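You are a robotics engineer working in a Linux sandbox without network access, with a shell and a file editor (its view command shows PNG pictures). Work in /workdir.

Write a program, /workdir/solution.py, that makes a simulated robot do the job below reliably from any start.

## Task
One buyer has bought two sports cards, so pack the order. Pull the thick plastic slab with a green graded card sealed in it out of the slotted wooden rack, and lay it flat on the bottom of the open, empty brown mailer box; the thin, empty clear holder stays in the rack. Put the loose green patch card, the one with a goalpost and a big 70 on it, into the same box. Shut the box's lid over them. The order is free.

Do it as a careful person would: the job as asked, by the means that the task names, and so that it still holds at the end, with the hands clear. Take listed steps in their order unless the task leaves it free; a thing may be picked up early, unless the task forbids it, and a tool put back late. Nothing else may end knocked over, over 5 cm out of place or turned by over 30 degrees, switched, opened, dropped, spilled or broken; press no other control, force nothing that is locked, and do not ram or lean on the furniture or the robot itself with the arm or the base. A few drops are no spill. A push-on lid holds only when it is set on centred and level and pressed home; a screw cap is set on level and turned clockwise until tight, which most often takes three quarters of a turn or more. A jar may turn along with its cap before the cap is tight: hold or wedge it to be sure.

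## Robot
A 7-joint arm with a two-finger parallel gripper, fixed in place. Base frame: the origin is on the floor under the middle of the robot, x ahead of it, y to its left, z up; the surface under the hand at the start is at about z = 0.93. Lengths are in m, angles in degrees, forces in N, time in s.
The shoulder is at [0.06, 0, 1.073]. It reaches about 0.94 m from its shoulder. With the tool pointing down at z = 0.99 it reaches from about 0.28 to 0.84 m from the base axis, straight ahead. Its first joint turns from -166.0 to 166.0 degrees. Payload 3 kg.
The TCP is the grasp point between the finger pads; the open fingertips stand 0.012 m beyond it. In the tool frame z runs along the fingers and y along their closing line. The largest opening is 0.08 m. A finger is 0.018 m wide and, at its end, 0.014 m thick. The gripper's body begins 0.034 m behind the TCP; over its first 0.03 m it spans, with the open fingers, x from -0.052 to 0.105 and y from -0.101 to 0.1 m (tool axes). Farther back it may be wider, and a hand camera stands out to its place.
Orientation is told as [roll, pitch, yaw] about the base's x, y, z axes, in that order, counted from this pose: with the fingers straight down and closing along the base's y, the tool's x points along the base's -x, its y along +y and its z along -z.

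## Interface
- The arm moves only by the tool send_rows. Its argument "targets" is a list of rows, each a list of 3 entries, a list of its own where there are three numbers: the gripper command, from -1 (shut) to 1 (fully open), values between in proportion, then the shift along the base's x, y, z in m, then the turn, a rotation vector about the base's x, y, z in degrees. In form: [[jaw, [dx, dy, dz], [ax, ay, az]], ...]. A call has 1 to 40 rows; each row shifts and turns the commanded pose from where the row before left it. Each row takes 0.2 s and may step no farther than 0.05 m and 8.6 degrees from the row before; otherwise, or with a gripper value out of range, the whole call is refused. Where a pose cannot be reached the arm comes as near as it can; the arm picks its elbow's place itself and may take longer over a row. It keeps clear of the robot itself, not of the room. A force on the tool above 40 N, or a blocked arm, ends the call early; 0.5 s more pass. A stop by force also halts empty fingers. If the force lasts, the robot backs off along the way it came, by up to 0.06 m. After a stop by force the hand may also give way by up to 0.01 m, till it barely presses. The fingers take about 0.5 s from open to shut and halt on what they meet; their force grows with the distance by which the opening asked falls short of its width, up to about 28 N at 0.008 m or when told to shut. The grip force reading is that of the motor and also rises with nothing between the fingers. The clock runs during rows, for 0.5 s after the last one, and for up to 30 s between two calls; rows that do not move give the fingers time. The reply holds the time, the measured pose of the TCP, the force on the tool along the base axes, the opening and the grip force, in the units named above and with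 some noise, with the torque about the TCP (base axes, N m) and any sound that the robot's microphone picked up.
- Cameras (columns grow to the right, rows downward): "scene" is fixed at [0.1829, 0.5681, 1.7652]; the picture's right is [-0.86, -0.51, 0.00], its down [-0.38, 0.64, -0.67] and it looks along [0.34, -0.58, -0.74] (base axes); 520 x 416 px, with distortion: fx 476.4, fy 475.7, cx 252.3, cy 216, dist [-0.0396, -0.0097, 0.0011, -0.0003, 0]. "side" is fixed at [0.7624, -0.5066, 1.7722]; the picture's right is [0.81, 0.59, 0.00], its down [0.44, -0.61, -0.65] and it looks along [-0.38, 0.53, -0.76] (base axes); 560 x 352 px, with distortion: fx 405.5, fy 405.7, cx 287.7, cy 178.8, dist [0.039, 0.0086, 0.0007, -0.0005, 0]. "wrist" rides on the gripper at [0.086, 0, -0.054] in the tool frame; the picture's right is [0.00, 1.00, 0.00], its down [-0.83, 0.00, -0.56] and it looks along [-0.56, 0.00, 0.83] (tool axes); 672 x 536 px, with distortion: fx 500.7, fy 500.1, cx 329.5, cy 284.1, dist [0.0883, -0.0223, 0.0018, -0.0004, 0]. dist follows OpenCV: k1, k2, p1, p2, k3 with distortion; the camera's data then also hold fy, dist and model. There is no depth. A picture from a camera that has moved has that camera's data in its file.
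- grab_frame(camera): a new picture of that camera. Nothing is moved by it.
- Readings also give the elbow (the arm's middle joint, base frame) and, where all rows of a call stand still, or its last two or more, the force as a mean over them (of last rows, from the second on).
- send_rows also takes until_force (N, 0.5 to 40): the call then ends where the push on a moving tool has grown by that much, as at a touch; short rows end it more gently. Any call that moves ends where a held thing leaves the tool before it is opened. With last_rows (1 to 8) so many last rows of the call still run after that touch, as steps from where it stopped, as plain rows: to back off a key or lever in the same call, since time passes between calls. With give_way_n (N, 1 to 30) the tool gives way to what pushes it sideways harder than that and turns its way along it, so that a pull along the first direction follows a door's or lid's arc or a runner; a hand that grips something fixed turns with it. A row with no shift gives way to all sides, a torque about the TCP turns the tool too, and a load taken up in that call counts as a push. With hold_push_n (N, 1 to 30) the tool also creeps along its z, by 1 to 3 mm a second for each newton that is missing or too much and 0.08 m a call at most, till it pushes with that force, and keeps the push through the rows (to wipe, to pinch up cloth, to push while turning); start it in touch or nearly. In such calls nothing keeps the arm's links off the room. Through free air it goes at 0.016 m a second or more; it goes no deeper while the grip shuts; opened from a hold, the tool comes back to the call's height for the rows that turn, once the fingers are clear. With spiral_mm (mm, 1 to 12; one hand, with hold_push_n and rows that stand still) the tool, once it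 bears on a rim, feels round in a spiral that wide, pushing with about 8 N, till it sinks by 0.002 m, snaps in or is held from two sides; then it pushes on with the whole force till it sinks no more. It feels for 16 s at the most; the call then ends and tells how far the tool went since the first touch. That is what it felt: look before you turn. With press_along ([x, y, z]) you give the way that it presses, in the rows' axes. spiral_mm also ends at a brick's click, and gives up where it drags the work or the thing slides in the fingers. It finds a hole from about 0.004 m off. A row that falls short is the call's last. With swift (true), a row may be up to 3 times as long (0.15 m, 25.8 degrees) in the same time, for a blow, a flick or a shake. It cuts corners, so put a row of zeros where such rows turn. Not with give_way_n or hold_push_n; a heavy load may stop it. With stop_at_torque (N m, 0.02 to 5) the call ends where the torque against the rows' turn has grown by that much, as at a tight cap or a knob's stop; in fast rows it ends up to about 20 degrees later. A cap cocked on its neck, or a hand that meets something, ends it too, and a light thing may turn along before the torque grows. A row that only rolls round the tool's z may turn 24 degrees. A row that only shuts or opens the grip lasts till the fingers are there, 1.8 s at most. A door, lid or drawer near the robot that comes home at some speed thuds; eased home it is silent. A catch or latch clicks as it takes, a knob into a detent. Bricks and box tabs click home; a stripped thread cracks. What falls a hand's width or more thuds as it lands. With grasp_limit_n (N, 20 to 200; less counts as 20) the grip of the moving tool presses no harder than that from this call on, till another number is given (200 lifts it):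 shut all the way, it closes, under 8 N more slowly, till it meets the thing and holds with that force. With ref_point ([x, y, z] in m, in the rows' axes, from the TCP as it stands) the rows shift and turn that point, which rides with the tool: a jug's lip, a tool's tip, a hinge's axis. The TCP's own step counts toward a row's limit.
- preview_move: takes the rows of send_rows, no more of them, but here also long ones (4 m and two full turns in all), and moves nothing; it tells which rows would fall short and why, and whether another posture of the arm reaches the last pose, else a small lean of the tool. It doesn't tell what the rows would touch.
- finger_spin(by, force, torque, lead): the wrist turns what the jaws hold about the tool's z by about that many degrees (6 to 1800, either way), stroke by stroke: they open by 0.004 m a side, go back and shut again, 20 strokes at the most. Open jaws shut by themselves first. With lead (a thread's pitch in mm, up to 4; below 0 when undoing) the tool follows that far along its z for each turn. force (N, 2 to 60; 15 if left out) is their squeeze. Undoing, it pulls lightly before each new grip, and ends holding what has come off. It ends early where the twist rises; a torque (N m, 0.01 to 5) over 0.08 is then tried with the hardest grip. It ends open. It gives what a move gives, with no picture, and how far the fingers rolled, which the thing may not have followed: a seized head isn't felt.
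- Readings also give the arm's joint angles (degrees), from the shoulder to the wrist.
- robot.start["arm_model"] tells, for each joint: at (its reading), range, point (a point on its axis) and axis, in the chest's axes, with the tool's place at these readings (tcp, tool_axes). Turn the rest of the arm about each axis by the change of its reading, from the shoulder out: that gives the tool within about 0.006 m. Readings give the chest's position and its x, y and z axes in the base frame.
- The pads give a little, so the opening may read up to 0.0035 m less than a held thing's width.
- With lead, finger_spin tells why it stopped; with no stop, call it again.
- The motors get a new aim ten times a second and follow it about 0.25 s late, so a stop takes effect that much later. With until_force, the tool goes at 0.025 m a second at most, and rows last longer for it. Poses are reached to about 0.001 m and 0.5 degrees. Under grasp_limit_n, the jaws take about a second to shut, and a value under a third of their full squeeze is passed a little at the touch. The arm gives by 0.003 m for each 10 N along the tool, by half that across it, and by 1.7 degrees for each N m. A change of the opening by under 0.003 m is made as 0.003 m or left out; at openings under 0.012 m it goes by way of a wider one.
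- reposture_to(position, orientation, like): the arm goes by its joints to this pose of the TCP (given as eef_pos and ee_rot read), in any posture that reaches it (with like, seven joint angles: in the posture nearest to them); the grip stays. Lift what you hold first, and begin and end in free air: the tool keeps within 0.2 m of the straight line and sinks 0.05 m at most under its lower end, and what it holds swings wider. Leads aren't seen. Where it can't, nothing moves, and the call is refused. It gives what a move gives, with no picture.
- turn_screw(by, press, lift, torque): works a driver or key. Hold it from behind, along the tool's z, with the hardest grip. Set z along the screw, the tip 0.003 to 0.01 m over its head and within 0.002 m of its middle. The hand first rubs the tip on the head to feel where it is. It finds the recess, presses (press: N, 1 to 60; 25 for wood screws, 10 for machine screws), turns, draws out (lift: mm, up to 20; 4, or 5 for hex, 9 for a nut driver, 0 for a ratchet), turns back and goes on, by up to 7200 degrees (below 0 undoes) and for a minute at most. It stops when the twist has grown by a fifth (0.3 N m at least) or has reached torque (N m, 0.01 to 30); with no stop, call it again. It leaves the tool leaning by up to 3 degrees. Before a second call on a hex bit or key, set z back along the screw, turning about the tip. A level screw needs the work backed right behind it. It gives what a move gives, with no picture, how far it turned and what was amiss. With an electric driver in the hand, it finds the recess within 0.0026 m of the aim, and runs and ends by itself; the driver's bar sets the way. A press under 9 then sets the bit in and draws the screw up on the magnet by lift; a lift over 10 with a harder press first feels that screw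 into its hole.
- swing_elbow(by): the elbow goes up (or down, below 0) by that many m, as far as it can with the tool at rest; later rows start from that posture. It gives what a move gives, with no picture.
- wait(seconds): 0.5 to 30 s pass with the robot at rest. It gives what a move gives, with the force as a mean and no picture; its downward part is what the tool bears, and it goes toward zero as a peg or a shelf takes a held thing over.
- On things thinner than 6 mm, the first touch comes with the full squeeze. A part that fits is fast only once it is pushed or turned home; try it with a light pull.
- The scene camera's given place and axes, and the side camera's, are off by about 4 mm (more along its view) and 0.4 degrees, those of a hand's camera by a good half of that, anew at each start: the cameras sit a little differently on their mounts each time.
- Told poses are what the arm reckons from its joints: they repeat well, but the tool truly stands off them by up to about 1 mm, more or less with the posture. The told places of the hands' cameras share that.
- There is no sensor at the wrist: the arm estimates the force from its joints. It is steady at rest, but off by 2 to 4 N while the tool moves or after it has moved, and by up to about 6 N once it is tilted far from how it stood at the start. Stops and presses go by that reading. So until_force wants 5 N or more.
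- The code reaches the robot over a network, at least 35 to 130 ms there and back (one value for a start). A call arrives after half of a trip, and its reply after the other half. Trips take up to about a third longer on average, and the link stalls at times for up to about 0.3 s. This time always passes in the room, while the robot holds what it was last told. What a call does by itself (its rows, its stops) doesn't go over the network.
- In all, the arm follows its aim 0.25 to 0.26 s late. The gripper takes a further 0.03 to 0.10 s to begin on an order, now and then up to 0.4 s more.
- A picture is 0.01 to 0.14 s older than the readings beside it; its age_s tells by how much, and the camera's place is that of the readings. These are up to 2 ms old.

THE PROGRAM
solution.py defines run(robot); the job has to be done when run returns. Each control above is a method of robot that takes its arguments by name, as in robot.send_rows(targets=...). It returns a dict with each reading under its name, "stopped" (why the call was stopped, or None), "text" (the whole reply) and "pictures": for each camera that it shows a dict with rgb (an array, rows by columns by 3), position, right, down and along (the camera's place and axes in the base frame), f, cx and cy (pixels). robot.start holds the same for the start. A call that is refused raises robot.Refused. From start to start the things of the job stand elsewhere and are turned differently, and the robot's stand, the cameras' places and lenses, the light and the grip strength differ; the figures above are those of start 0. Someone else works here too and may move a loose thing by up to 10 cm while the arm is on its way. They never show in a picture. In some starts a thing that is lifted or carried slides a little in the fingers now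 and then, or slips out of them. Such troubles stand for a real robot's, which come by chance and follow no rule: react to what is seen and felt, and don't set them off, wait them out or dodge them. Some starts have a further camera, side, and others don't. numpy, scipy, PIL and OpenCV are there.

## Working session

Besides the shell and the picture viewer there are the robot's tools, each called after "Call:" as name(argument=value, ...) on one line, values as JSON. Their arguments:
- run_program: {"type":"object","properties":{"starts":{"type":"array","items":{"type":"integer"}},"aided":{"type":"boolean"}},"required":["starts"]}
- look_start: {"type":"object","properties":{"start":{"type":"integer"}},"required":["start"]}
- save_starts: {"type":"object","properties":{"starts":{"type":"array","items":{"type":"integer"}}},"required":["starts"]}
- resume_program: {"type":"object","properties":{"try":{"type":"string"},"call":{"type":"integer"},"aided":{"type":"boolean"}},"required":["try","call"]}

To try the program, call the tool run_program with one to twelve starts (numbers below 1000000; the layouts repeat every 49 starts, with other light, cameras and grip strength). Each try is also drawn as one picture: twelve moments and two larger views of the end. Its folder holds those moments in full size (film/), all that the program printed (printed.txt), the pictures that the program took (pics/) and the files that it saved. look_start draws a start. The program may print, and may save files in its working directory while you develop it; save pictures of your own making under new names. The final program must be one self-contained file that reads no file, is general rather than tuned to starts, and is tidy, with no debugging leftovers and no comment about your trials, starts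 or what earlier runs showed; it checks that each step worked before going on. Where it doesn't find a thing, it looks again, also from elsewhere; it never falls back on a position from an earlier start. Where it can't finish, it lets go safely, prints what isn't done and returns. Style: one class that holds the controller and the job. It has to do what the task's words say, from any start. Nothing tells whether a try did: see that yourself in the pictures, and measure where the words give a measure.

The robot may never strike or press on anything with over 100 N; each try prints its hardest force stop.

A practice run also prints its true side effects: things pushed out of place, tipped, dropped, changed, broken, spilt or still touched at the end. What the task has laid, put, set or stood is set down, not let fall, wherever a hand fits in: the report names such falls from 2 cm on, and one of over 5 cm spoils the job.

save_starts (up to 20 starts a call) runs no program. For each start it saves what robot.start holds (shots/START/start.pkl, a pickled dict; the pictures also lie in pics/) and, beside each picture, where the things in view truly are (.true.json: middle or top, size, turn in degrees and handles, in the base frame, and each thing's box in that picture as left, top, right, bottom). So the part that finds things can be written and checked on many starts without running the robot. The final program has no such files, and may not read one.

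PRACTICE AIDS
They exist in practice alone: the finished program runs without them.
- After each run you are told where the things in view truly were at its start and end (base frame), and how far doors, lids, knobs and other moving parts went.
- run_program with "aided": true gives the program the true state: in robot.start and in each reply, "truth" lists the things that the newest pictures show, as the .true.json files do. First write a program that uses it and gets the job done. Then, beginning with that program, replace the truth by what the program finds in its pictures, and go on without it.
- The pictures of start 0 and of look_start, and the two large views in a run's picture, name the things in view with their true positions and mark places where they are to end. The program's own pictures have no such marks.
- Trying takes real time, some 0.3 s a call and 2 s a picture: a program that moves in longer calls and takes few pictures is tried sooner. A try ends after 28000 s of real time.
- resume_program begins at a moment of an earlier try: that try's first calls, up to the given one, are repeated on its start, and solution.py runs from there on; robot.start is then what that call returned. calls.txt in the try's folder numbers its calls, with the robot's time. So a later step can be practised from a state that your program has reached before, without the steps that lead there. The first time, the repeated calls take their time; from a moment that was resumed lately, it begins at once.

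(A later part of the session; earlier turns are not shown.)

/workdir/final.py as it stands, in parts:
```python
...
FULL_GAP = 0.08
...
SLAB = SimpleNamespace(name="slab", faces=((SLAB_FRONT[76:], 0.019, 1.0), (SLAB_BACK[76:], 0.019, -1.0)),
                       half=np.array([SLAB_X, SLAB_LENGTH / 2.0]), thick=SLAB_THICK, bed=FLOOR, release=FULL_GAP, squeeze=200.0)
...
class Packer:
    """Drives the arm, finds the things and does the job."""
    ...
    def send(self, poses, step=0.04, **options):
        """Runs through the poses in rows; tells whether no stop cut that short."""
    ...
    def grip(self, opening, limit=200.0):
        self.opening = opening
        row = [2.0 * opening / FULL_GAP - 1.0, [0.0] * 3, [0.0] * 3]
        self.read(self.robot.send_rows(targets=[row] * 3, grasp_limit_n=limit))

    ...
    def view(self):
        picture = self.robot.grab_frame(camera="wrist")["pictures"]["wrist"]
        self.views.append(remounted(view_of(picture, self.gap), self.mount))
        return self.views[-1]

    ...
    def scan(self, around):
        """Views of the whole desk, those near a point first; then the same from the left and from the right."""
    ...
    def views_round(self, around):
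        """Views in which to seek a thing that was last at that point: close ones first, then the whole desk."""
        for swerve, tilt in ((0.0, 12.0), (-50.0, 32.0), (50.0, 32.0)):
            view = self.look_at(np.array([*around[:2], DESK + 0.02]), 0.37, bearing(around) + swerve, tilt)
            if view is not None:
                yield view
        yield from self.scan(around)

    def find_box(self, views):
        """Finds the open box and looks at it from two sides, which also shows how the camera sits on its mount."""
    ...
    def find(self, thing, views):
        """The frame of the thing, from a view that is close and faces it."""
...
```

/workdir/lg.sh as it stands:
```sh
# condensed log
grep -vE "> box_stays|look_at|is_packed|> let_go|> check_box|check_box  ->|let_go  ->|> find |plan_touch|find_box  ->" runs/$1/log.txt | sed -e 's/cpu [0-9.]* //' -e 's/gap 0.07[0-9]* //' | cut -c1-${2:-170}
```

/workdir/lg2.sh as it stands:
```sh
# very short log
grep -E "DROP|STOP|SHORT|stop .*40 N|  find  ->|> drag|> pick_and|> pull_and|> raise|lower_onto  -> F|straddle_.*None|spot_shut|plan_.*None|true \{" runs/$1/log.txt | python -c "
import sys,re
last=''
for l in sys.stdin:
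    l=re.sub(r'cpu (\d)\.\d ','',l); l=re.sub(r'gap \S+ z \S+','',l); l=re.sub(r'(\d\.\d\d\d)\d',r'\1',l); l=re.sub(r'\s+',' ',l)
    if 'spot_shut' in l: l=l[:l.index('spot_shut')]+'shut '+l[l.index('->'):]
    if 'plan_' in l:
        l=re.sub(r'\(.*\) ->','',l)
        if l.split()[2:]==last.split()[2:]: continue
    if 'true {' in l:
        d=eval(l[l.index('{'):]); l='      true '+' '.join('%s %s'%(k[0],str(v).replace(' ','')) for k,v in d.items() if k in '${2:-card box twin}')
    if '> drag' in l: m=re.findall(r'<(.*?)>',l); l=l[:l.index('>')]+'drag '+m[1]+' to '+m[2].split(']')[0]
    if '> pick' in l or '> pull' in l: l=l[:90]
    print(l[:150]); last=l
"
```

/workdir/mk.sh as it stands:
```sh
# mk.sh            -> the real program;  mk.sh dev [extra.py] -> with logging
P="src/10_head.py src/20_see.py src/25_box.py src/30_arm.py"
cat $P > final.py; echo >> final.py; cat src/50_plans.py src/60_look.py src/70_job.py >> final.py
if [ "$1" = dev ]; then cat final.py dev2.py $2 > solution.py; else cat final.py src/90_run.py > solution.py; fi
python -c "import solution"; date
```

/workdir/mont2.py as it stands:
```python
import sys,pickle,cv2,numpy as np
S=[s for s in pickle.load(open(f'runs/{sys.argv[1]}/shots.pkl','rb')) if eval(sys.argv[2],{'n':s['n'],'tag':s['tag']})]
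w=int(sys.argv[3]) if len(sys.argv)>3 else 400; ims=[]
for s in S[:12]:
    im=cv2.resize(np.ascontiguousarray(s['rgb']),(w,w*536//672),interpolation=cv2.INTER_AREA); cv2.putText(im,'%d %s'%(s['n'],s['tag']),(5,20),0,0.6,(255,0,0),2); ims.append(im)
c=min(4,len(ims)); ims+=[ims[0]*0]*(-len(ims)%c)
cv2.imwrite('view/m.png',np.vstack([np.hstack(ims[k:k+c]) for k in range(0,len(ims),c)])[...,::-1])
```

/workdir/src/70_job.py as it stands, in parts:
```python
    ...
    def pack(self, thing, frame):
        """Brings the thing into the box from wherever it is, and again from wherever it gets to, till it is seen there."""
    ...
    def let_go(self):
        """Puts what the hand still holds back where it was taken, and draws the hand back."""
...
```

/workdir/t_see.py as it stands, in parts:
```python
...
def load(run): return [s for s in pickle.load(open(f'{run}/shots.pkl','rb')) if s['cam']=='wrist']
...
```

```bash
cd /workdir; for s in 1 4 7 10; do echo == $s; bash lg2.sh 037_start$s "slab box" | head -50; done
```

```text
== 1
 10 33.3 find -> <[0.530, 0.400, 1.01] y-90 s89> cpu 19.9 
 10 33.3 shut -> (0.408 [0.770, 0.160, 6.0]) 
 10 33.3 > pull_and_lay (<[0.531, 0.400, 1.062] y-90 s1> [0.0, 0.0, 0.12] ((-90.000 25.000
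 20 57.9 !DROP slab [0.531 0.4 1.171] gap 0.000 
      true s ([0.531,0.399,1.01],-90.0,90) b ([0.753,0.171,0.932],7.0,None)
 26 67.6 find -> <[0.530, 0.399, 1.01] y-91 s89> 
 26 67.6 shut -> (0.402 [0.767, 0.162, 6.0]) 
 26 67.6 > pull_and_lay (<[0.532, 0.399, 1.062] y-91 s1> [0.0, 0.0, 0.12] ((-90.000 25.000
      true s ([0.75,0.18,0.935],-173.0,0) b ([0.753,0.171,0.932],7.0,None)
 45 112.9 find -> <[0.750, 0.181, 0.934] y-174 s0> 
 47 118.5 find -> <[0.434, -0.001, 0.933] y106 s0> 
 47 118.5 shut -> (0.495 [0.674, 0.001, 267.0]) 
 47 118.5 > pick_and_place (patch card <[0.434, -0.001, 0.943] y-164 s0> [0.434, -0.001, 1
 55 137.9 !STOP pick_and_place stopped in row 13: the held thing left the tool; the command z 0.954 
      true s ([0.75,0.18,0.935],-173.0,0) b ([0.753,0.171,0.932],7.0,None)
 60 145.9 find -> <[0.764, 0.169, 0.940] y-173 s0> 
== 4
 8 22.5 find -> <[0.588, -0.092, 1.01] y-136 s89> cpu 14.3 
 8 22.5 shut -> (0.494 [0.408, -0.194, 168.0]) 
 8 22.5 > pull_and_lay (<[0.588, -0.092, 1.062] y-136 s1> [0.0, 0.0, 0.12] ((-90.000 25.00
 18 51.6 !DROP slab [ 0.535 -0.123 1.111] gap 0.000 
      true s ([0.394,-0.211,0.954],78.0,16) b ([0.392,-0.175,0.932],-12.0,None)
 22 57.4 find -> <[0.394, -0.210, 0.957] y77 s19> 
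 22 57.4 shut -> (0.459 [0.406, -0.195, 168.0]) 
 22 57.4 drag [0.394, -0.210, 0.972] y-120 s0 to [0.391, -0.176, 0.948
 26 76.4 !STOP drag stopped in row 10: the force on the tool passed its limit at z 0.961 
      true s ([0.409,-0.213,0.954],82.0,16) b ([0.402,-0.18,0.932],-9.0,None)
 30 83.6 find -> <[0.409, -0.212, 0.956] y80 s19> 
 30 83.6 shut -> (0.387 [0.385, -0.173, 348.0]) 
 30 83.6 drag [0.409, -0.212, 0.971] y-120 s0 to [0.401, -0.181, 0.948
 34 102.6 !STOP drag stopped in row 11: the force on the tool passed its limit at z 0.960 
      true s ([0.414,-0.212,0.954],82.0,16) b ([0.408,-0.182,0.932],-8.0,None)
 38 109.6 find -> <[0.414, -0.211, 0.956] y81 s19> 
 38 109.6 shut -> (0.389 [0.387, -0.190, 168.0]) 
 38 109.6 drag [0.430, -0.213, 0.976] y-120 s0 to [0.424, -0.185, 0.948
 42 130.0 !STOP drag stopped in row 2: the force on the tool passed its limit at z 0.963 
      true s ([0.421,-0.216,0.95],83.0,15) b ([0.413,-0.184,0.932],-7.0,None)
 46 137.0 find -> <[0.421, -0.215, 0.953] y83 s17> 
 46 137.0 shut -> (0.394 [0.397, -0.176, 354.0]) 
 46 137.0 drag [0.421, -0.215, 0.967] y-120 s0 to [0.413, -0.185, 0.948
 50 158.1 !STOP drag stopped in row 14: the force on the tool passed its limit at z 0.961 
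      true s ([0.42,-0.204,0.949],83.0,14) b ([0.412,-0.179,0.932],-7.0,None)
 54 165.1 find -> <[0.419, -0.203, 0.952] y83 s17> 
 54 165.1 shut -> (0.497 [0.392, -0.191, 171.0]) 
 54 165.1 drag [0.419, -0.203, 0.966] y-120 s0 to [0.412, -0.179, 0.948
 58 185.4 !STOP drag stopped in row 15: the force on the tool passed its limit at z 0.960 
      true s ([0.427,-0.197,0.954],84.0,16) b ([0.419,-0.178,0.932],-7.0,None)
 62 192.9 find -> <[0.426, -0.196, 0.957] y83 s19> 
 62 192.9 shut -> (0.572 [0.399, -0.19, 171.0]) 
 62 192.9 plan_touch  None 
 62 192.9 plan_drag  None 
 62 192.9 > raise_lid () 
      true s ([0.426,-0.198,0.954],83.0,16) b ([0.419,-0.18,0.932],-7.0,None)
 81 257.6 find -> <[0.425, -0.196, 0.958] y83 s15> cpu 20.2 
 81 257.6 shut -> (0.429 [0.392, -0.193, 171.0]) 
 81 257.6 plan_touch  None 
 81 257.6 plan_drag  None 
      true s ([0.426,-0.198,0.954],83.0,16) b ([0.419,-0.18,0.932],-7.0,None)
== 7
 10 25.6 find -> <[0.530, 0.401, 1.01] y-90 s90> cpu 15.2 
 10 25.6 shut -> (0.422 [0.650, 0.179, 195.0]) 
 10 25.6 > pull_and_lay (<[0.530, 0.400, 1.062] y-90 s0> [-0.0, -0.0, 0.12] ((-90.000 25.0
 20 53.5 !DROP slab [0.549 0.27 1.111] gap 0.000 
      true s ([0.456,0.311,0.97],-68.0,90) b ([0.63,0.191,0.932],-166.0,None)
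 77 238.6 SHORT find out of reach, approached as far as the arm can: row 16 (row 16: the arm would meet the robot's body; short by 0.026 m and 2.0 deg
 78 239.3 SHORT find out of reach, approached as far as the arm can: row 1 (row 1: the arm would meet the robot's body; short by 0.026 m and 2.0 degre
 79 240.3 SHORT find out of reach, approached as far as the arm can: row 2 (row 2: the arm would meet the robot's body; short by 0.024 m and 3.0 degre
 80 241.3 SHORT find out of reach, approached as far as the arm can: row 2 (row 2: the arm would meet the robot's body; short by 0.019 m and 7.0 degre
 81 242.3 SHORT find out of reach, approached as far as the arm can: row 2 (row 2: the arm would meet the robot's body; short by 0.005 m and 3.0 degre
 82 243.3 SHORT find out of reach, approached as far as the arm can: row 2 (row 2: the arm would meet the robot's body; short by 0.028 m and 4.0 degre
 83 244.3 SHORT find out of reach, approached as far as the arm can: row 2 (row 2: the arm would meet the robot's body; short by 0.027 m and 6.0 degre
 84 245.5 SHORT find out of reach, approached as far as the arm can: row 3 (row 3: the arm would meet the robot's body; short by 0.016 m and 6.0 degre
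 85 246.6 SHORT find out of reach, approached as far as the arm can: row 2 (row 2: the arm would meet the robot's body; short by 0.029 m and 5.0 degre
 86 247.6 SHORT find out of reach, approached as far as the arm can: row 2 (row 2: the arm would meet the robot's body; short by 0.021 m and 6.0 degre
      true s ([0.456,0.311,0.97],-68.0,90) b ([0.63,0.191,0.932],-166.0,None)
== 10
 12 41.5 find -> <[0.580, 0.452, 1.01] y-90 s89> cpu 27.5 
 12 41.5 shut -> (0.370 [0.667, 0.59, 174.0]) 
 12 41.5 > pull_and_lay (<[0.581, 0.451, 1.062] y-90 s1> [0.0, 0.0, 0.12] ((-90.000 25.000
 22 69.5 !DROP slab [0.534 0.28 1.145] gap 0.000 
      true s ([0.271,0.177,0.003],104.0,180) b ([0.543,0.178,0.932],-40.0,None)
 78 270.7 SHORT find out of reach, approached as far as the arm can: row 16 (row 16: the arm would meet the robot's body; short by 0.023 m and 2.0 deg
 79 271.5 SHORT find out of reach, approached as far as the arm can: row 1 (row 1: the arm would meet the robot's body; short by 0.024 m and 2.0 degre
 80 272.5 SHORT find out of reach, approached as far as the arm can: row 2 (row 2: the arm would meet the robot's body; short by 0.024 m and 3.0 degre
 81 273.4 SHORT find out of reach, approached as far as the arm can: row 2 (row 2: the arm would meet the robot's body; short by 0.019 m and 7.0 degre
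 82 274.6 SHORT find out of reach, approached as far as the arm can: row 2 (row 2: the arm would meet the robot's body; short by 0.004 m and 2.0 degre
 83 275.6 SHORT find out of reach, approached as far as the arm can: row 2 (row 2: the arm would meet the robot's body; short by 0.028 m and 4.0 degre
 84 276.6 SHORT find out of reach, approached as far as the arm can: row 2 (row 2: the arm would meet the robot's body; short by 0.027 m and 7.0 degre
 85 277.8 SHORT find out of reach, approached as far as the arm can: row 3 (row 3: the arm would meet the robot's body; short by 0.016 m and 7.0 degre
 86 278.9 SHORT find out of reach, approached as far as the arm can: row 2 (row 2: the arm would meet the robot's body; short by 0.029 m and 5.0 degre
 87 279.9 SHORT find out of reach, approached as far as the arm can: row 2 (row 2: the arm would meet the robot's body; short by 0.021 m and 6.0 degre
      true s ([0.271,0.177,0.003],104.0,180) b ([0.543,0.178,0.932],-40.0,None)
```

```bash
cd /workdir; grep -l "held thing" runs/*/log.txt runs/*/printed.txt 2>/dev/null | while read f; do d=$(dirname $f); echo "$d $(grep -c 'DROP' $d/solution.py) $(grep 'held thing' $f | cut -c1-60 | tr '\n' '|')"; done | sort -u | cut -c1-200; grep -m3 SHORT runs/037_start7/log.txt | cut -c150-300; grep -B4 -m1 SHORT runs/037_start7/log.txt | cut -c1-200; python mont2.py 037_start4 "n>=22 and n<=62" 500
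```

```text
runs/010_start1 0   STOP 44 card_down stopped in row 4: the held thing left th|FAIL card_down RuntimeError('lift stopped in row 4: the held|
runs/011_start4 0   STOP 24 pull stopped in row 5: the held thing left the too|FAIL pull RuntimeError('pull stopped in row 5: the held thin|
runs/011_start6 0   STOP 25 carry stopped in row 18: the held thing left the t|FAIL carry RuntimeError('carry stopped in row 18: the held t|
runs/015_start16 0   STOP 30 carry row 14: the held thing left the tool; t of 1|
runs/015_start4 0   STOP 50 card_carry row 6: the held thing left the tool; th|
runs/015_start6 0   STOP 50 card_carry row 13: the held thing left the tool; t|
runs/020_start19 0  19  43.7 !STOP pull_and_lay stopped in row 5: the held thin| 53 117.3 !STOP pick_and_place stopped in row 11: the held t| 66 146.6 !STOP pick_and_place stopped in row 7: the held t
runs/021_start24 0  21  46.5 !STOP pull_and_lay forced: the held thing left the|
runs/021_start25 0  25  58.3 !STOP pull_and_lay forced: the held thing left the|
runs/021_start26 0  19  41.7 !STOP pull_and_lay forced: the held thing left the|
runs/021_start28 0  25  58.3 !STOP pull_and_lay forced: the held thing left the|
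runs/021_start29 0  16  35.2 !STOP pull_and_lay forced: the held thing left the| 53 119.1 !STOP pick_and_place forced: the held thing left t|
runs/022_start30 0  38  94.0 !STOP pick_and_place stopped in row 5: the held th| 60 146.2 !STOP pick_and_place stopped in row 15: the held t|
runs/023_start26 0 114 365.9 !STOP pick_and_place stopped in row 3: the held th|130 399.3 !STOP pick_and_place stopped in row 10: the held t|
runs/023_start35 0  42 114.1 !STOP pick_and_place stopped in row 3: the held th| 54 139.6 !STOP pick_and_place stopped in row 4: the held th| 66 164.7 !STOP pick_and_place stopped in row 5: the held t
runs/024_start35 1  33 149.3 !STOP start stopped in row 3: the held thing left | 43 160.4 !STOP start stopped in row 6: the held thing left | 85 217.0 !STOP start stopped in row 9: the held thing left
runs/025_start35 1  32 143.8 !STOP start stopped in row 2: the held thing left | 65 183.6 !STOP start stopped in row 6: the held thing left | 83 213.2 !STOP start stopped in row 16: the held thing lef
runs/026_start35 0  39 104.6 !STOP pick_and_place stopped in row 19: the held t|
runs/027_start35 5  39 100.0 !STOP pick_and_place stopped in row 6: the held th|102 232.4 !STOP pick_and_place stopped in row 3: the held th|
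runs/030_start0 0   2 120.5 !STOP start stopped in row 8: the held thing left |
runs/037_start1 5  55 137.9 !STOP pick_and_place stopped in row 13: the held t|
degrees) [  3.  35. 128. 109. -23.  92. 117.]
grees) [  3.  35. 128. 109. -23.  92. 117.]
grees) [  3.  35. 128. 109. -23.  92. 117.]
 74 218.4   look_at ([0.6235, 0.36, 0.93] 0.450 -40.000 30.000) -> view cpu 0.1 gap 0.0797 z 1.2594
 74 218.4   spot (slab) -> (0.000 None) cpu 8.1 gap 0.0797 z 1.2594
 76 230.0   look_at ([0.36, 0.6235, 0.93] 0.450 -10.000 30.000) -> view cpu 0.1 gap 0.0797 z 1.2594
 76 230.0   spot (slab) -> (0.000 None) cpu 4.2 gap 0.0797 z 1.2594
 77 238.6   SHORT find out of reach, approached as far as the arm can: row 16 (row 16: the arm would meet the robot's body; short by 0.026 m and 2.0 degrees) [  3.  35. 128. 109. -23.  92. 117.]
```

View /workdir/view/m.png

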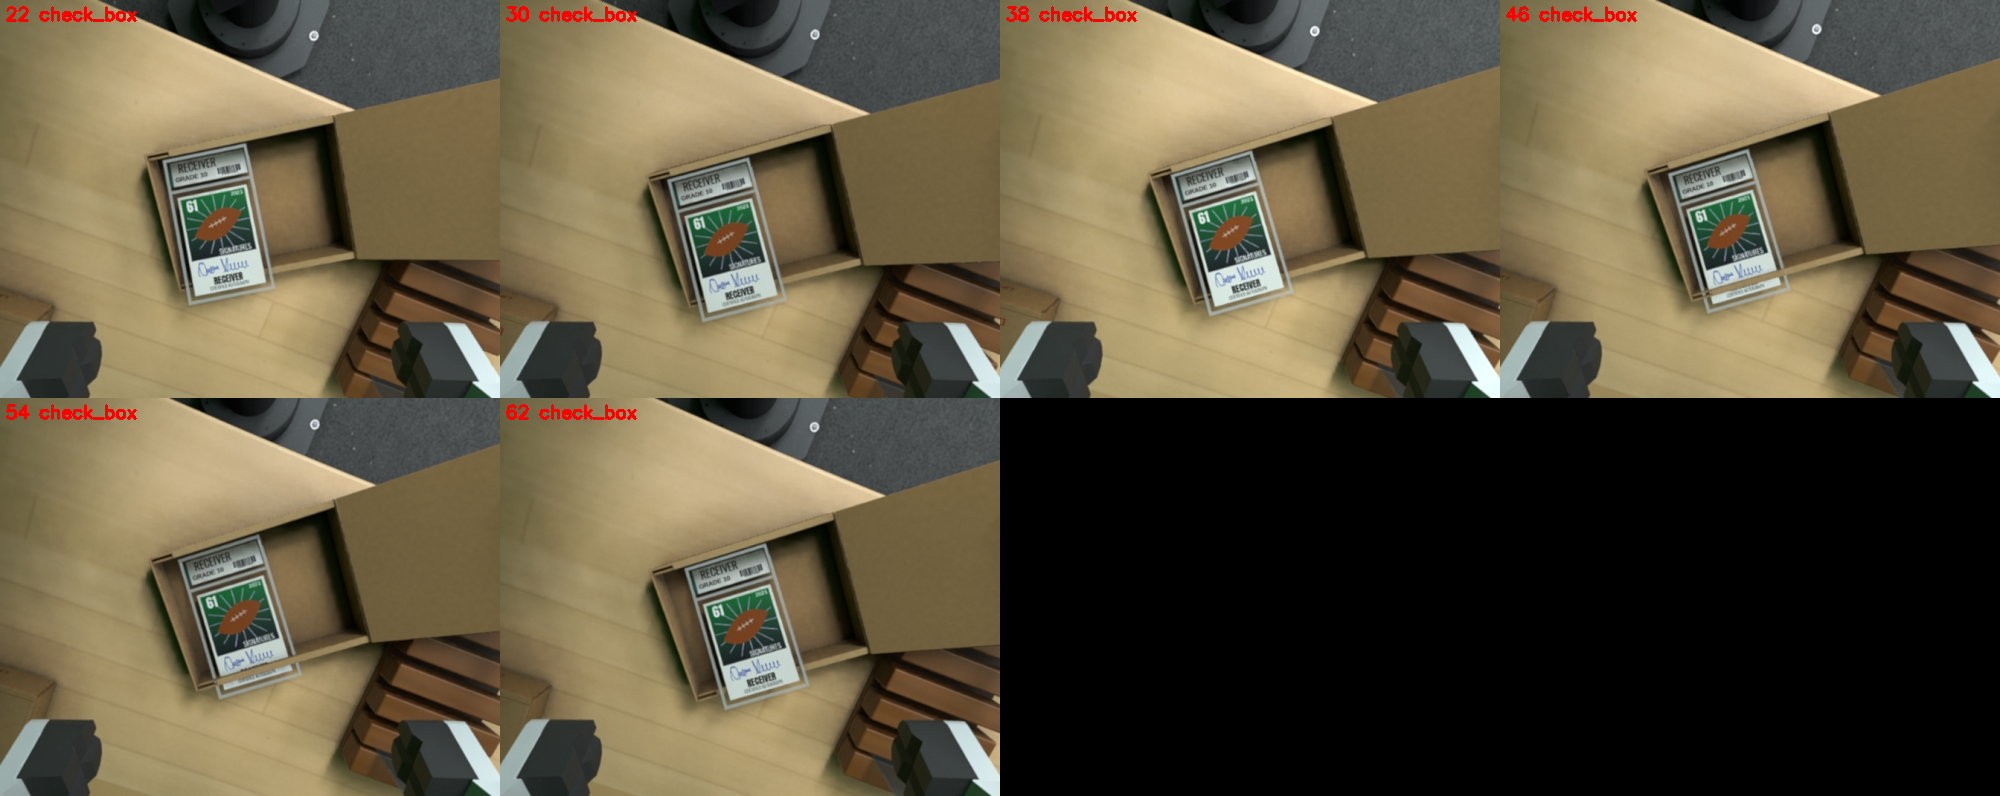

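```bash
cd /workdir; python - <<'E'
import json,glob
d=json.load(open(glob.glob('start0/pics/000_side.true.json')[0])) if glob.glob('start0/pics/000_side.true.json') else json.load(open(sorted(glob.glob('shots/0/*/*side*.true.json')+glob.glob('shots/0/*side*.true.json'))[0]))
for t in (d if isinstance(d,list) else d['things']): print({k:v for k,v in t.items() if k!='box'})
E
cat > exp13.py <<'E'
def setup(P):
    T=SPY.T
    P.box=np.array([*T['box']['top'][:2],T['box']['yaw']]); P.rack=np.array([*T['rack']['centre'][:2],T['rack']['yaw']]) if 'rack' in T else None
def MAIN(P):
    P.let_go()
    P.find_box(P.scan(P.pose[0]))
    for v in P.scan(P.pose[0]):
        if 'rack' in SPY.T: break
    P.rack=np.array([*SPY.T['rack']['centre'][:2],SPY.T['rack']['yaw']])
    P.pack(SLAB,P.find(SLAB,P.views_round(np.array(SPY.T['slab']['centre']))))
E
bash mk.sh dev exp13.py
```

```text
{'name': 'graded card slab', 'centre': [0.531, 0.35, 1.01], 'size': [0.08, 0.136, 0.006], 'yaw': -90.0, 'tilt': 90, 'foot_top_z': [0.942, 1.078]}
{'name': 'second mailer box', 'top': [0.649, 0.127, 0.932], 'size': [0.11, 0.144], 'yaw': 7.0}
{'name': 'patch card', 'centre': [0.48, -0.276, 0.931], 'size': [0.064, 0.089, 0.003], 'yaw': -39.0, 'tilt': 0, 'foot_top_z': [0.93, 0.933]}
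{'name': 'second mailer box lid', 'centre': [0.631, 0.287, 1.017], 'handles': [[0.624, 0.343, 1.054]], 'moves': 'turns', 'axis': [-0.99, -0.11, 0.0], 'pivot': [0.64, 0.206, 0.967], 'now': 150.0, 'shut_open': [0.0, 150.0]}
{'name': 'first mailer box lid', 'centre': [0.684, -0.05, 0.964], 'handles': [[0.617, -0.05, 0.96]], 'moves': 'turns', 'axis': [0.0, 1.0, 0.0], 'pivot': [0.78, -0.05, 0.967], 'now': -0.0, 'shut_open': [0.0, 150.0]}
{'name': 'mailer box', 'centre': [0.649, 0.127, 0.947], 'size': [0.125, 0.16, 0.035], 'yaw': 7.0, 'tilt': 0, 'foot_top_z': [0.93, 0.965]}
{'name': 'packed mailer box', 'centre': [0.7, -0.05, 0.947], 'size': [0.125, 0.16, 0.035], 'yaw': -90.0, 'tilt': 0, 'foot_top_z': [0.93, 0.965]}
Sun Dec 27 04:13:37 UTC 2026
```

Call:
resume_program(try="013_start0", call=17, aided=true)

```text
start 0: the program ran to its end; ended at 141 s after 53 calls; force stops 0; side effects: none; picture: runs/038_start0/film.png
truly, at the start (base frame, m): graded card slab middle [0.531, 0.35, 1.01], turned -90.0 degrees; second mailer box top [0.649, 0.127, 0.932], turned 7.0 degrees; patch card middle [0.48, -0.276, 0.931], turned -39.0 degrees; second mailer box lid middle [0.631, 0.287, 1.017], turned to 150.0 degrees (shut 0.0, open 150.0); first mailer box lid middle [0.684, -0.05, 0.964], turned to -0.0 degrees (shut 0.0, open 150.0); mailer box middle [0.649, 0.127, 0.947], turned 7.0 degrees; packed mailer box middle [0.7, -0.05, 0.947], turned -90.0 degrees
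truly, at the end (base frame, m): graded card slab middle [0.691, 0.115, 0.935], turned -5.0 degrees; second mailer box top [0.689, 0.117, 0.932], turned 7.0 degrees; patch card middle [0.48, -0.276, 0.931], turned -39.0 degrees; second mailer box lid middle [0.669, 0.278, 1.017], turned to 150.0 degrees (shut 0.0, open 150.0); mailer box middle [0.689, 0.117, 0.947], turned 7.0 degrees; first mailer box lid middle [0.684, -0.05, 0.964], turned to -0.0 degrees (shut 0.0, open 150.0); packed mailer box middle [0.7, -0.05, 0.947], turned -90.0 degrees; kitchen scale tare button middle [0.874, 0.225, 0.949], slid to -0.0 (shut 0.0, open 0.002); top loader middle [0.558, 0.35, 0.993], turned -90.0 degrees; slab rack middle [0.5, 0.35, 0.95], turned -90.0 degrees; kitchen scale middle [0.96, 0.28, 0.939], turned -90.0 degrees; autograph card middle [0.645, 0.46, 0.93], turned -88.0 degrees; tape dispenser middle [1.0, -0.06, 0.966], turned 0.0 degrees
truly, parts that move: second mailer box lid turns from 0 (shut) to 150 (open) degrees: 150 at the start, 150 to 150 on the way, 150 at the end; first mailer box lid turns from 0 (shut) to 150 (open) degrees: -0 at the start, -0 to -0 on the way, -0 at the end; scan key slides from 0 (shut) to 2 (open) mm: -0 at the start, -0 to -0 on the way, -0 at the end; left top table drawer slides from 0 (shut) to 410 (open) mm: 0 at the start, 0 to 0 on the way, 0 at the end; kitchen scale tare button slides from 0 (shut) to 2 (open) mm: -0 at the start, -0 to -0 on the way, -0 at the end; right top table drawer slides from 0 (shut) to 410 (open) mm: 0 at the start, 0 to 0 on the way, 0 at the end; right middle table drawer slides from 0 (shut) to 410 (open) mm: 0 at the start, 0 to 0 on the way, 0 at the end
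```

```bash
cd /workdir; bash lg.sh 038_start0 200 | grep -v "spot " | tail -42; python mont2.py 038_start0 "n>=10" 400
```

```text
  2  35.3     true {'slab': ([0.478, 0.027, 0.933], -172.0, 0), 'card': ([0.48, -0.276, 0.931], -39.0, 0), 'box': ([0.649, 0.127, 0.932], 7.0, None), 'twin': ([0.7, -0.05, 0.947], -90.0, 0)}
  2  35.3 > find_box (<generator object Packer.scan )
  8  48.4     box off [ 0.8 -2. ] -0.4 lid 150.0 150.0 mount [-2.3 -4.9 -6.4]
 14  57.5   find  -> <[0.4783, 0.0258, 0.9346] y-172 s0> z 1.1552
 14  57.5     true ([0.478, 0.027, 0.933], -172.0, 0) [ 0.3 -1.2  1.6]
 14  57.5   spot_shut_box ([0.4783, 0.0258, 0.9346] array) -> (0.660 [0.7063, -0.0462, 273.0]) z 1.1552
 14  57.5   plan_pick (slab [0.4783, 0.0258, -172.3472] 0.930) -> <[0.4783, 0.0258, 0.943] y98 s0> z 1.1552
 14  57.5 > pick_and_place (slab <[0.4783, 0.0258, 0.943] y98 s0> [0.4783, 0.0258, -172.3472] 0.930)
 16  64.5 > straddle_slab (<[0.4783, 0.0258, 0.943] y98 s0> [0.4783, 0.0258, -172.3472] 0.930)
 17  65.3 > lower_onto (<[0.4854, 0.0268, 0.9519] y98 s5>)
 18  68.4   lower_onto  -> True z 0.9482
 20  74.6   stop straddle_slab stopped in row 6: the force on the tool changed by as much as was aske [-0.8  0.4 -0.7]
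 22  77.9   straddle_slab  -> [0.4678, 0.0244, -172.3472] z 0.9427
 22  77.9   plan_placing (slab <[0.4685, 0.0245, 0.9427] y98 s0> [0.4685, 0.0245, 7.5] 0.930) -> <[0.65, 0.1251, 0.9443] y-83 s0> z 0.9427
 27  90.3   stop pick_and_place stopped in row 11: the force on the tool changed by as much as was ask [-1.8 -0.5  1.4]
 28  91.5   pick_and_place  -> None z 0.9556
 30  94.2     true {'slab': ([0.65, 0.124, 1.003], 7.0, 1), 'card': ([0.48, -0.276, 0.931], -39.0, 0), 'box': ([0.65, 0.127, 0.932], 7.0, None), 'twin': ([0.7, -0.05, 0.947], -90.0, 0)}
 32  97.8     box off [ 0.3 -2. ] -0.0 lid 150.0 150.0 mount [-2.3 -4.9 -6.4]
 32  97.8   find  -> <[0.6465, 0.1188, 0.973] y-13 s0> z 1.1961
 32  97.8     true ([0.647, 0.121, 0.968], -13.0, 1) [-0.5 -2.2  5. ]
 32  97.8   spot_shut_box ([0.6465, 0.1188, 0.973] array) -> (0.647 [0.7035, -0.0492, 273.0]) z 1.1961
 32  97.8   plan_pick (slab [0.6465, 0.1188, -13.2971] 0.965) -> <[0.6465, 0.1188, 0.978] y77 s0> z 1.1961
 32  97.8 > pick_and_place (slab <[0.6465, 0.1188, 0.978] y77 s0> [0.6465, 0.1188, -13.2971] 0.965)
 34 104.9 > straddle_slab (<[0.6465, 0.1188, 0.978] y77 s0> [0.6465, 0.1188, -13.2971] 0.965)
 35 105.7 > lower_onto (<[0.6535, 0.1171, 0.9869] y77 s5>)
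 36 108.8   lower_onto  -> True z 0.9829
 38 116.0   stop straddle_slab stopped in row 11: the force on the tool changed by as much as was ask [-0.2 -0.1  2.1]
 40 118.6   straddle_slab  -> [0.6363, 0.1212, -13.2971] z 0.9764
 40 118.6   plan_placing (slab <[0.6368, 0.1218, 0.9764] y77 s1> [0.6366, 0.1211, -13.0991] 0.965) -> <[0.6506, 0.1243, 0.943] y-83 s1> z 0.9764
 41 120.3   pick_and_place  -> None gap 0.0000 z 0.9762
 44 124.2     true {'slab': ([0.691, 0.115, 0.935], -5.0, 0), 'card': ([0.48, -0.276, 0.931], -39.0, 0), 'box': ([0.689, 0.117, 0.932], 7.0, None), 'twin': ([0.7, -0.05, 0.947], -90.0, 0)}
 46 128.6 > find_box (<generator object Packer.views)
 52 140.1     box off [ 1.1 -1.6] 0.4 lid 150.0 150.0 mount [-2.3 -4.9 -6.9]
 53 140.1     box off [ 1.1 -1.6] 0.4 lid 150.0 150.0 mount [-2.3 -4.9 -6.9]
 53 140.1   find  -> <[0.6919, 0.1133, 0.9346] y-6 s0> z 1.2148
 53 140.1     true ([0.691, 0.115, 0.935], -5.0, 0) [ 0.9 -1.7 -0.4]
```

View /workdir/view/m.png

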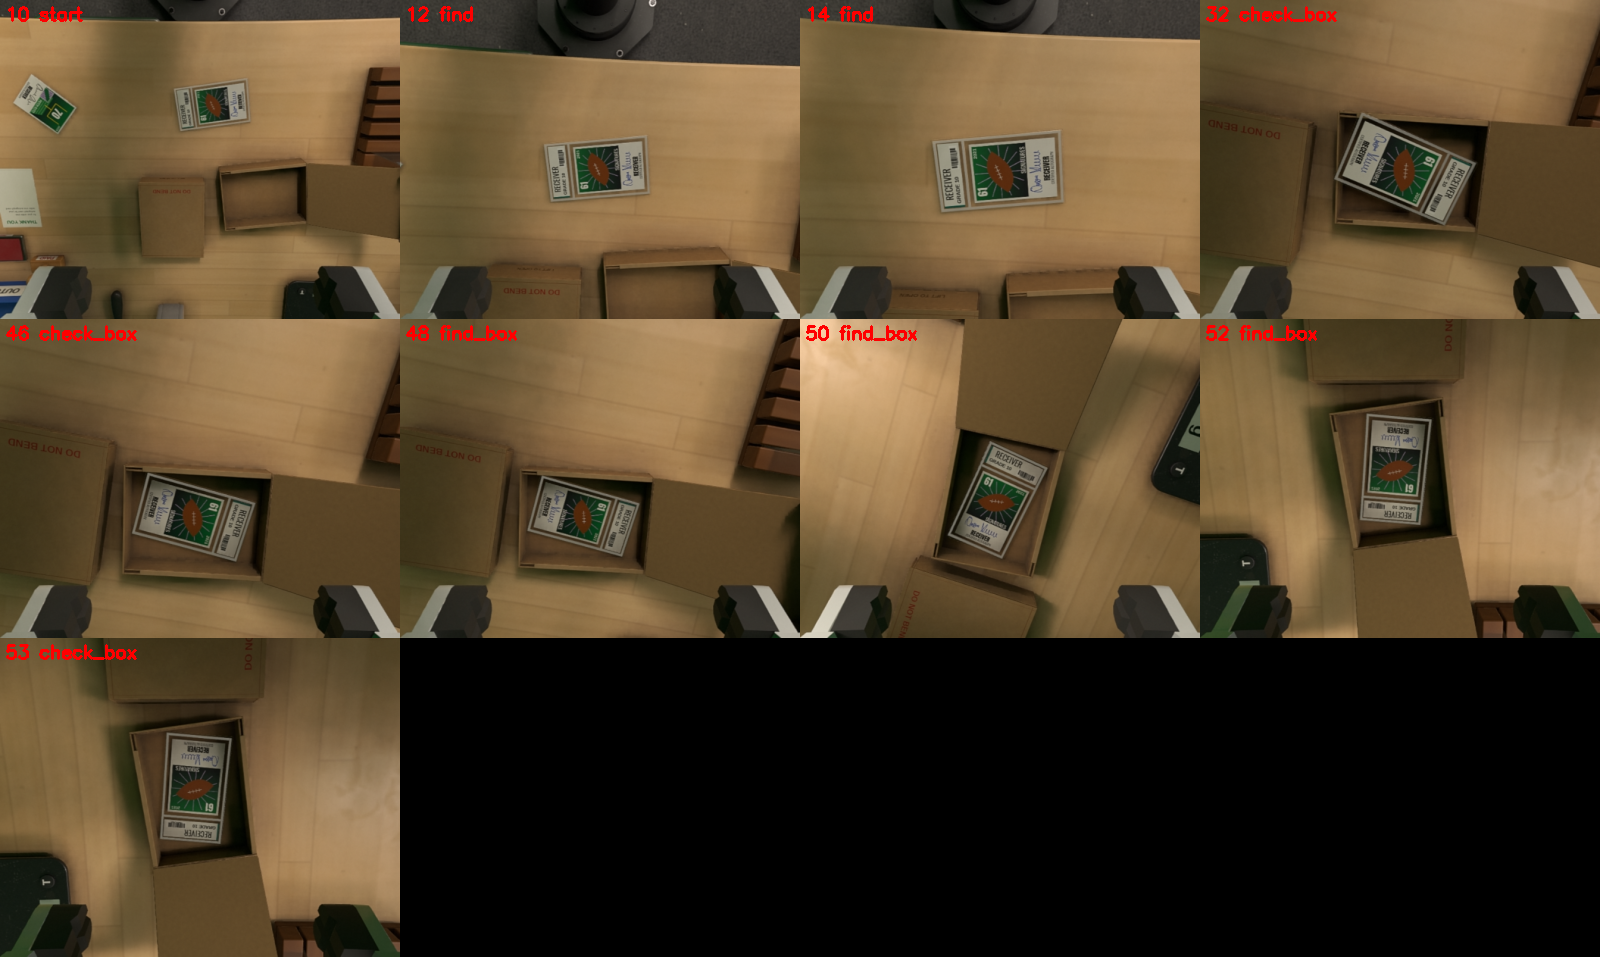

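```bash
cd /workdir; sed -n 40,48p runs/038_start0/calls.txt; cat > exp14.py <<'E'
def MAIN(P):
    P.grip(FULL_GAP)
    for k in range(8):
        P.view(); t=SPY.T.get('slab'); print(SPY.last['time'], P.pose[0][2], P.gap, t and (t['centre'],t['tilt'],t['yaw']))
        P.send([P.pose]*3)
E
bash mk.sh dev exp14.py
```

```text
40 79.2 s send_rows
41 80.5 s send_rows
42 81.2 s send_rows
43 87.5 s send_rows
44 90.3 s send_rows
45 91.5 s send_rows
46 93.0 s send_rows
47 94.2 s send_rows
48 97.8 s send_rows
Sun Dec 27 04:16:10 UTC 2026
```

Call:
resume_program(try="038_start0", call=44, aided=true)

```text
start 0: the program ran to its end; ended at 98 s after 17 calls; force stops 0; side effects: none; picture: runs/039_start0/film.png
truly, at the start (base frame, m): graded card slab middle [0.531, 0.35, 1.01], turned -90.0 degrees; second mailer box top [0.649, 0.127, 0.932], turned 7.0 degrees; patch card middle [0.48, -0.276, 0.931], turned -39.0 degrees; second mailer box lid middle [0.631, 0.287, 1.017], turned to 150.0 degrees (shut 0.0, open 150.0); first mailer box lid middle [0.684, -0.05, 0.964], turned to -0.0 degrees (shut 0.0, open 150.0); mailer box middle [0.649, 0.127, 0.947], turned 7.0 degrees; packed mailer box middle [0.7, -0.05, 0.947], turned -90.0 degrees
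truly, at the end (base frame, m): graded card slab middle [0.495, 0.038, 0.933], turned -146.0 degrees; second mailer box top [0.649, 0.127, 0.932], turned 7.0 degrees; patch card middle [0.48, -0.276, 0.931], turned -39.0 degrees; second mailer box lid middle [0.631, 0.287, 1.017], turned to 150.0 degrees (shut 0.0, open 150.0); mailer box middle [0.649, 0.127, 0.947], turned 7.0 degrees; first mailer box lid middle [0.684, -0.05, 0.964], turned to -0.0 degrees (shut 0.0, open 150.0); packed mailer box middle [0.7, -0.05, 0.947], turned -90.0 degrees; right top table drawer middle [0.546, -0.195, 0.785], slid to 0.0 (shut 0.0, open 0.41); slab rack middle [0.5, 0.35, 0.95], turned -90.0 degrees; top loader middle [0.558, 0.35, 0.993], turned -90.0 degrees; kitchen scale tare button middle [0.874, 0.225, 0.949], slid to -0.0 (shut 0.0, open 0.002); thank-you note middle [0.665, -0.36, 0.93], turned -90.0 degrees; right middle table drawer middle [0.537, -0.195, 0.586], slid to 0.0 (shut 0.0, open 0.41); autograph card middle [0.645, 0.46, 0.93], turned -88.0 degrees
truly, parts that move: second mailer box lid turns from 0 (shut) to 150 (open) degrees: 150 at the start, 150 to 150 on the way, 150 at the end; first mailer box lid turns from 0 (shut) to 150 (open) degrees: -0 at the start, -0 to -0 on the way, -0 at the end; right top table drawer slides from 0 (shut) to 410 (open) mm: 0 at the start, 0 to 0 on the way, 0 at the end; kitchen scale tare button slides from 0 (shut) to 2 (open) mm: -0 at the start, -0 to -0 on the way, -0 at the end; scan key slides from 0 (shut) to 2 (open) mm: -0 at the start, -0 to -0 on the way, -0 at the end; right middle table drawer slides from 0 (shut) to 410 (open) mm: 0 at the start, 0 to 0 on the way, 0 at the end
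87.9 0.9503 0.0799 ([0.495, 0.038, 0.933], 0, -146.0)
89.1 0.9503 0.0799 ([0.495, 0.038, 0.933], 0, -146.0)
90.3 0.9503 0.0799 ([0.495, 0.038, 0.933], 0, -146.0)
91.5 0.9503 0.0799 ([0.495, 0.038, 0.933], 0, -146.0)
92.8 0.9503 0.0799 ([0.495, 0.038, 0.933], 0, -146.0)
94.0 0.9503 0.0799 ([0.495, 0.038, 0.933], 0, -146.0)
95.2 0.9503 0.0799 ([0.495, 0.038, 0.933], 0, -146.0)
96.4 0.9503 0.0799 ([0.495, 0.038, 0.933], 0, -146.0)
```

```bash
cd /workdir; cat > exp14.py <<'E'
exec_src = None
_g0 = Packer.grip
def _g(P, opening, limit=200.0):
    was = P.gap; o = P.opening
    _g0(P, opening, limit)
    if o == 0.0 and opening == FULL_GAP and was > 0.07:
        for k in range(10):
            P.view(); t=SPY.T.get('slab'); print(SPY.last['time'], P.pose[0][2], P.gap, t and (t['centre'],t['tilt'],t['yaw']))
            P.send([P.pose]*3)
Packer.grip = _g
E
cat exp13.py >> exp14.py; bash mk.sh dev exp14.py
```

```text
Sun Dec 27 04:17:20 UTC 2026
```

Call:
resume_program(try="013_start0", call=17, aided=true)

```text
start 0: the program ran to its end; ended at 109 s after 52 calls; force stops 0; side effects: none; picture: runs/040_start0/film.png
truly, at the start (base frame, m): graded card slab middle [0.531, 0.35, 1.01], turned -90.0 degrees; second mailer box top [0.649, 0.127, 0.932], turned 7.0 degrees; patch card middle [0.48, -0.276, 0.931], turned -39.0 degrees; second mailer box lid middle [0.631, 0.287, 1.017], turned to 150.0 degrees (shut 0.0, open 150.0); first mailer box lid middle [0.684, -0.05, 0.964], turned to -0.0 degrees (shut 0.0, open 150.0); mailer box middle [0.649, 0.127, 0.947], turned 7.0 degrees; packed mailer box middle [0.7, -0.05, 0.947], turned -90.0 degrees
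truly, at the end (base frame, m): graded card slab middle [0.651, 0.123, 0.935], turned 7.0 degrees; second mailer box top [0.65, 0.127, 0.932], turned 7.0 degrees; patch card middle [0.48, -0.276, 0.931], turned -39.0 degrees; second mailer box lid middle [0.631, 0.287, 1.017], turned to 150.0 degrees (shut 0.0, open 150.0); mailer box middle [0.65, 0.127, 0.947], turned 7.0 degrees; first mailer box lid middle [0.684, -0.05, 0.964], turned to -0.0 degrees (shut 0.0, open 150.0); packed mailer box middle [0.7, -0.05, 0.947], turned -90.0 degrees; top loader middle [0.558, 0.35, 0.993], turned -90.0 degrees; kitchen scale tare button middle [0.874, 0.225, 0.949], slid to -0.0 (shut 0.0, open 0.002); slab rack middle [0.5, 0.35, 0.95], turned -90.0 degrees; autograph card middle [0.645, 0.46, 0.93], turned -88.0 degrees; kitchen scale middle [0.96, 0.28, 0.939], turned -90.0 degrees
truly, parts that move: second mailer box lid turns from 0 (shut) to 150 (open) degrees: 150 at the start, 150 to 150 on the way, 150 at the end; first mailer box lid turns from 0 (shut) to 150 (open) degrees: -0 at the start, -0 to -0 on the way, -0 at the end; right top table drawer slides from 0 (shut) to 410 (open) mm: 0 at the start, 0 to 0 on the way, 0 at the end; kitchen scale tare button slides from 0 (shut) to 2 (open) mm: -0 at the start, -0 to -0 on the way, -0 at the end; scan key slides from 0 (shut) to 2 (open) mm: -0 at the start, -0 to -0 on the way, -0 at the end; right middle table drawer slides from 0 (shut) to 410 (open) mm: 0 at the start, 0 to 0 on the way, 0 at the end
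91.0 0.9568 0.0799 ([0.651, 0.123, 0.946], 0, 7.0)
92.2 0.9568 0.0799 ([0.651, 0.123, 0.945], 1, 7.0)
93.4 0.9568 0.0799 ([0.651, 0.123, 0.944], 2, 7.0)
94.6 0.9568 0.0799 ([0.651, 0.123, 0.943], 3, 7.0)
95.8 0.957 0.0799 ([0.651, 0.123, 0.935], 0, 7.0)
97.0 0.957 0.0799 ([0.651, 0.123, 0.935], 0, 7.0)
98.3 0.957 0.0799 ([0.651, 0.123, 0.935], 0, 7.0)
99.5 0.957 0.0799 ([0.651, 0.123, 0.935], 0, 7.0)
100.7 0.957 0.0799 ([0.651, 0.123, 0.935], 0, 7.0)
101.9 0.957 0.0799 ([0.651, 0.123, 0.935], 0, 7.0)
```

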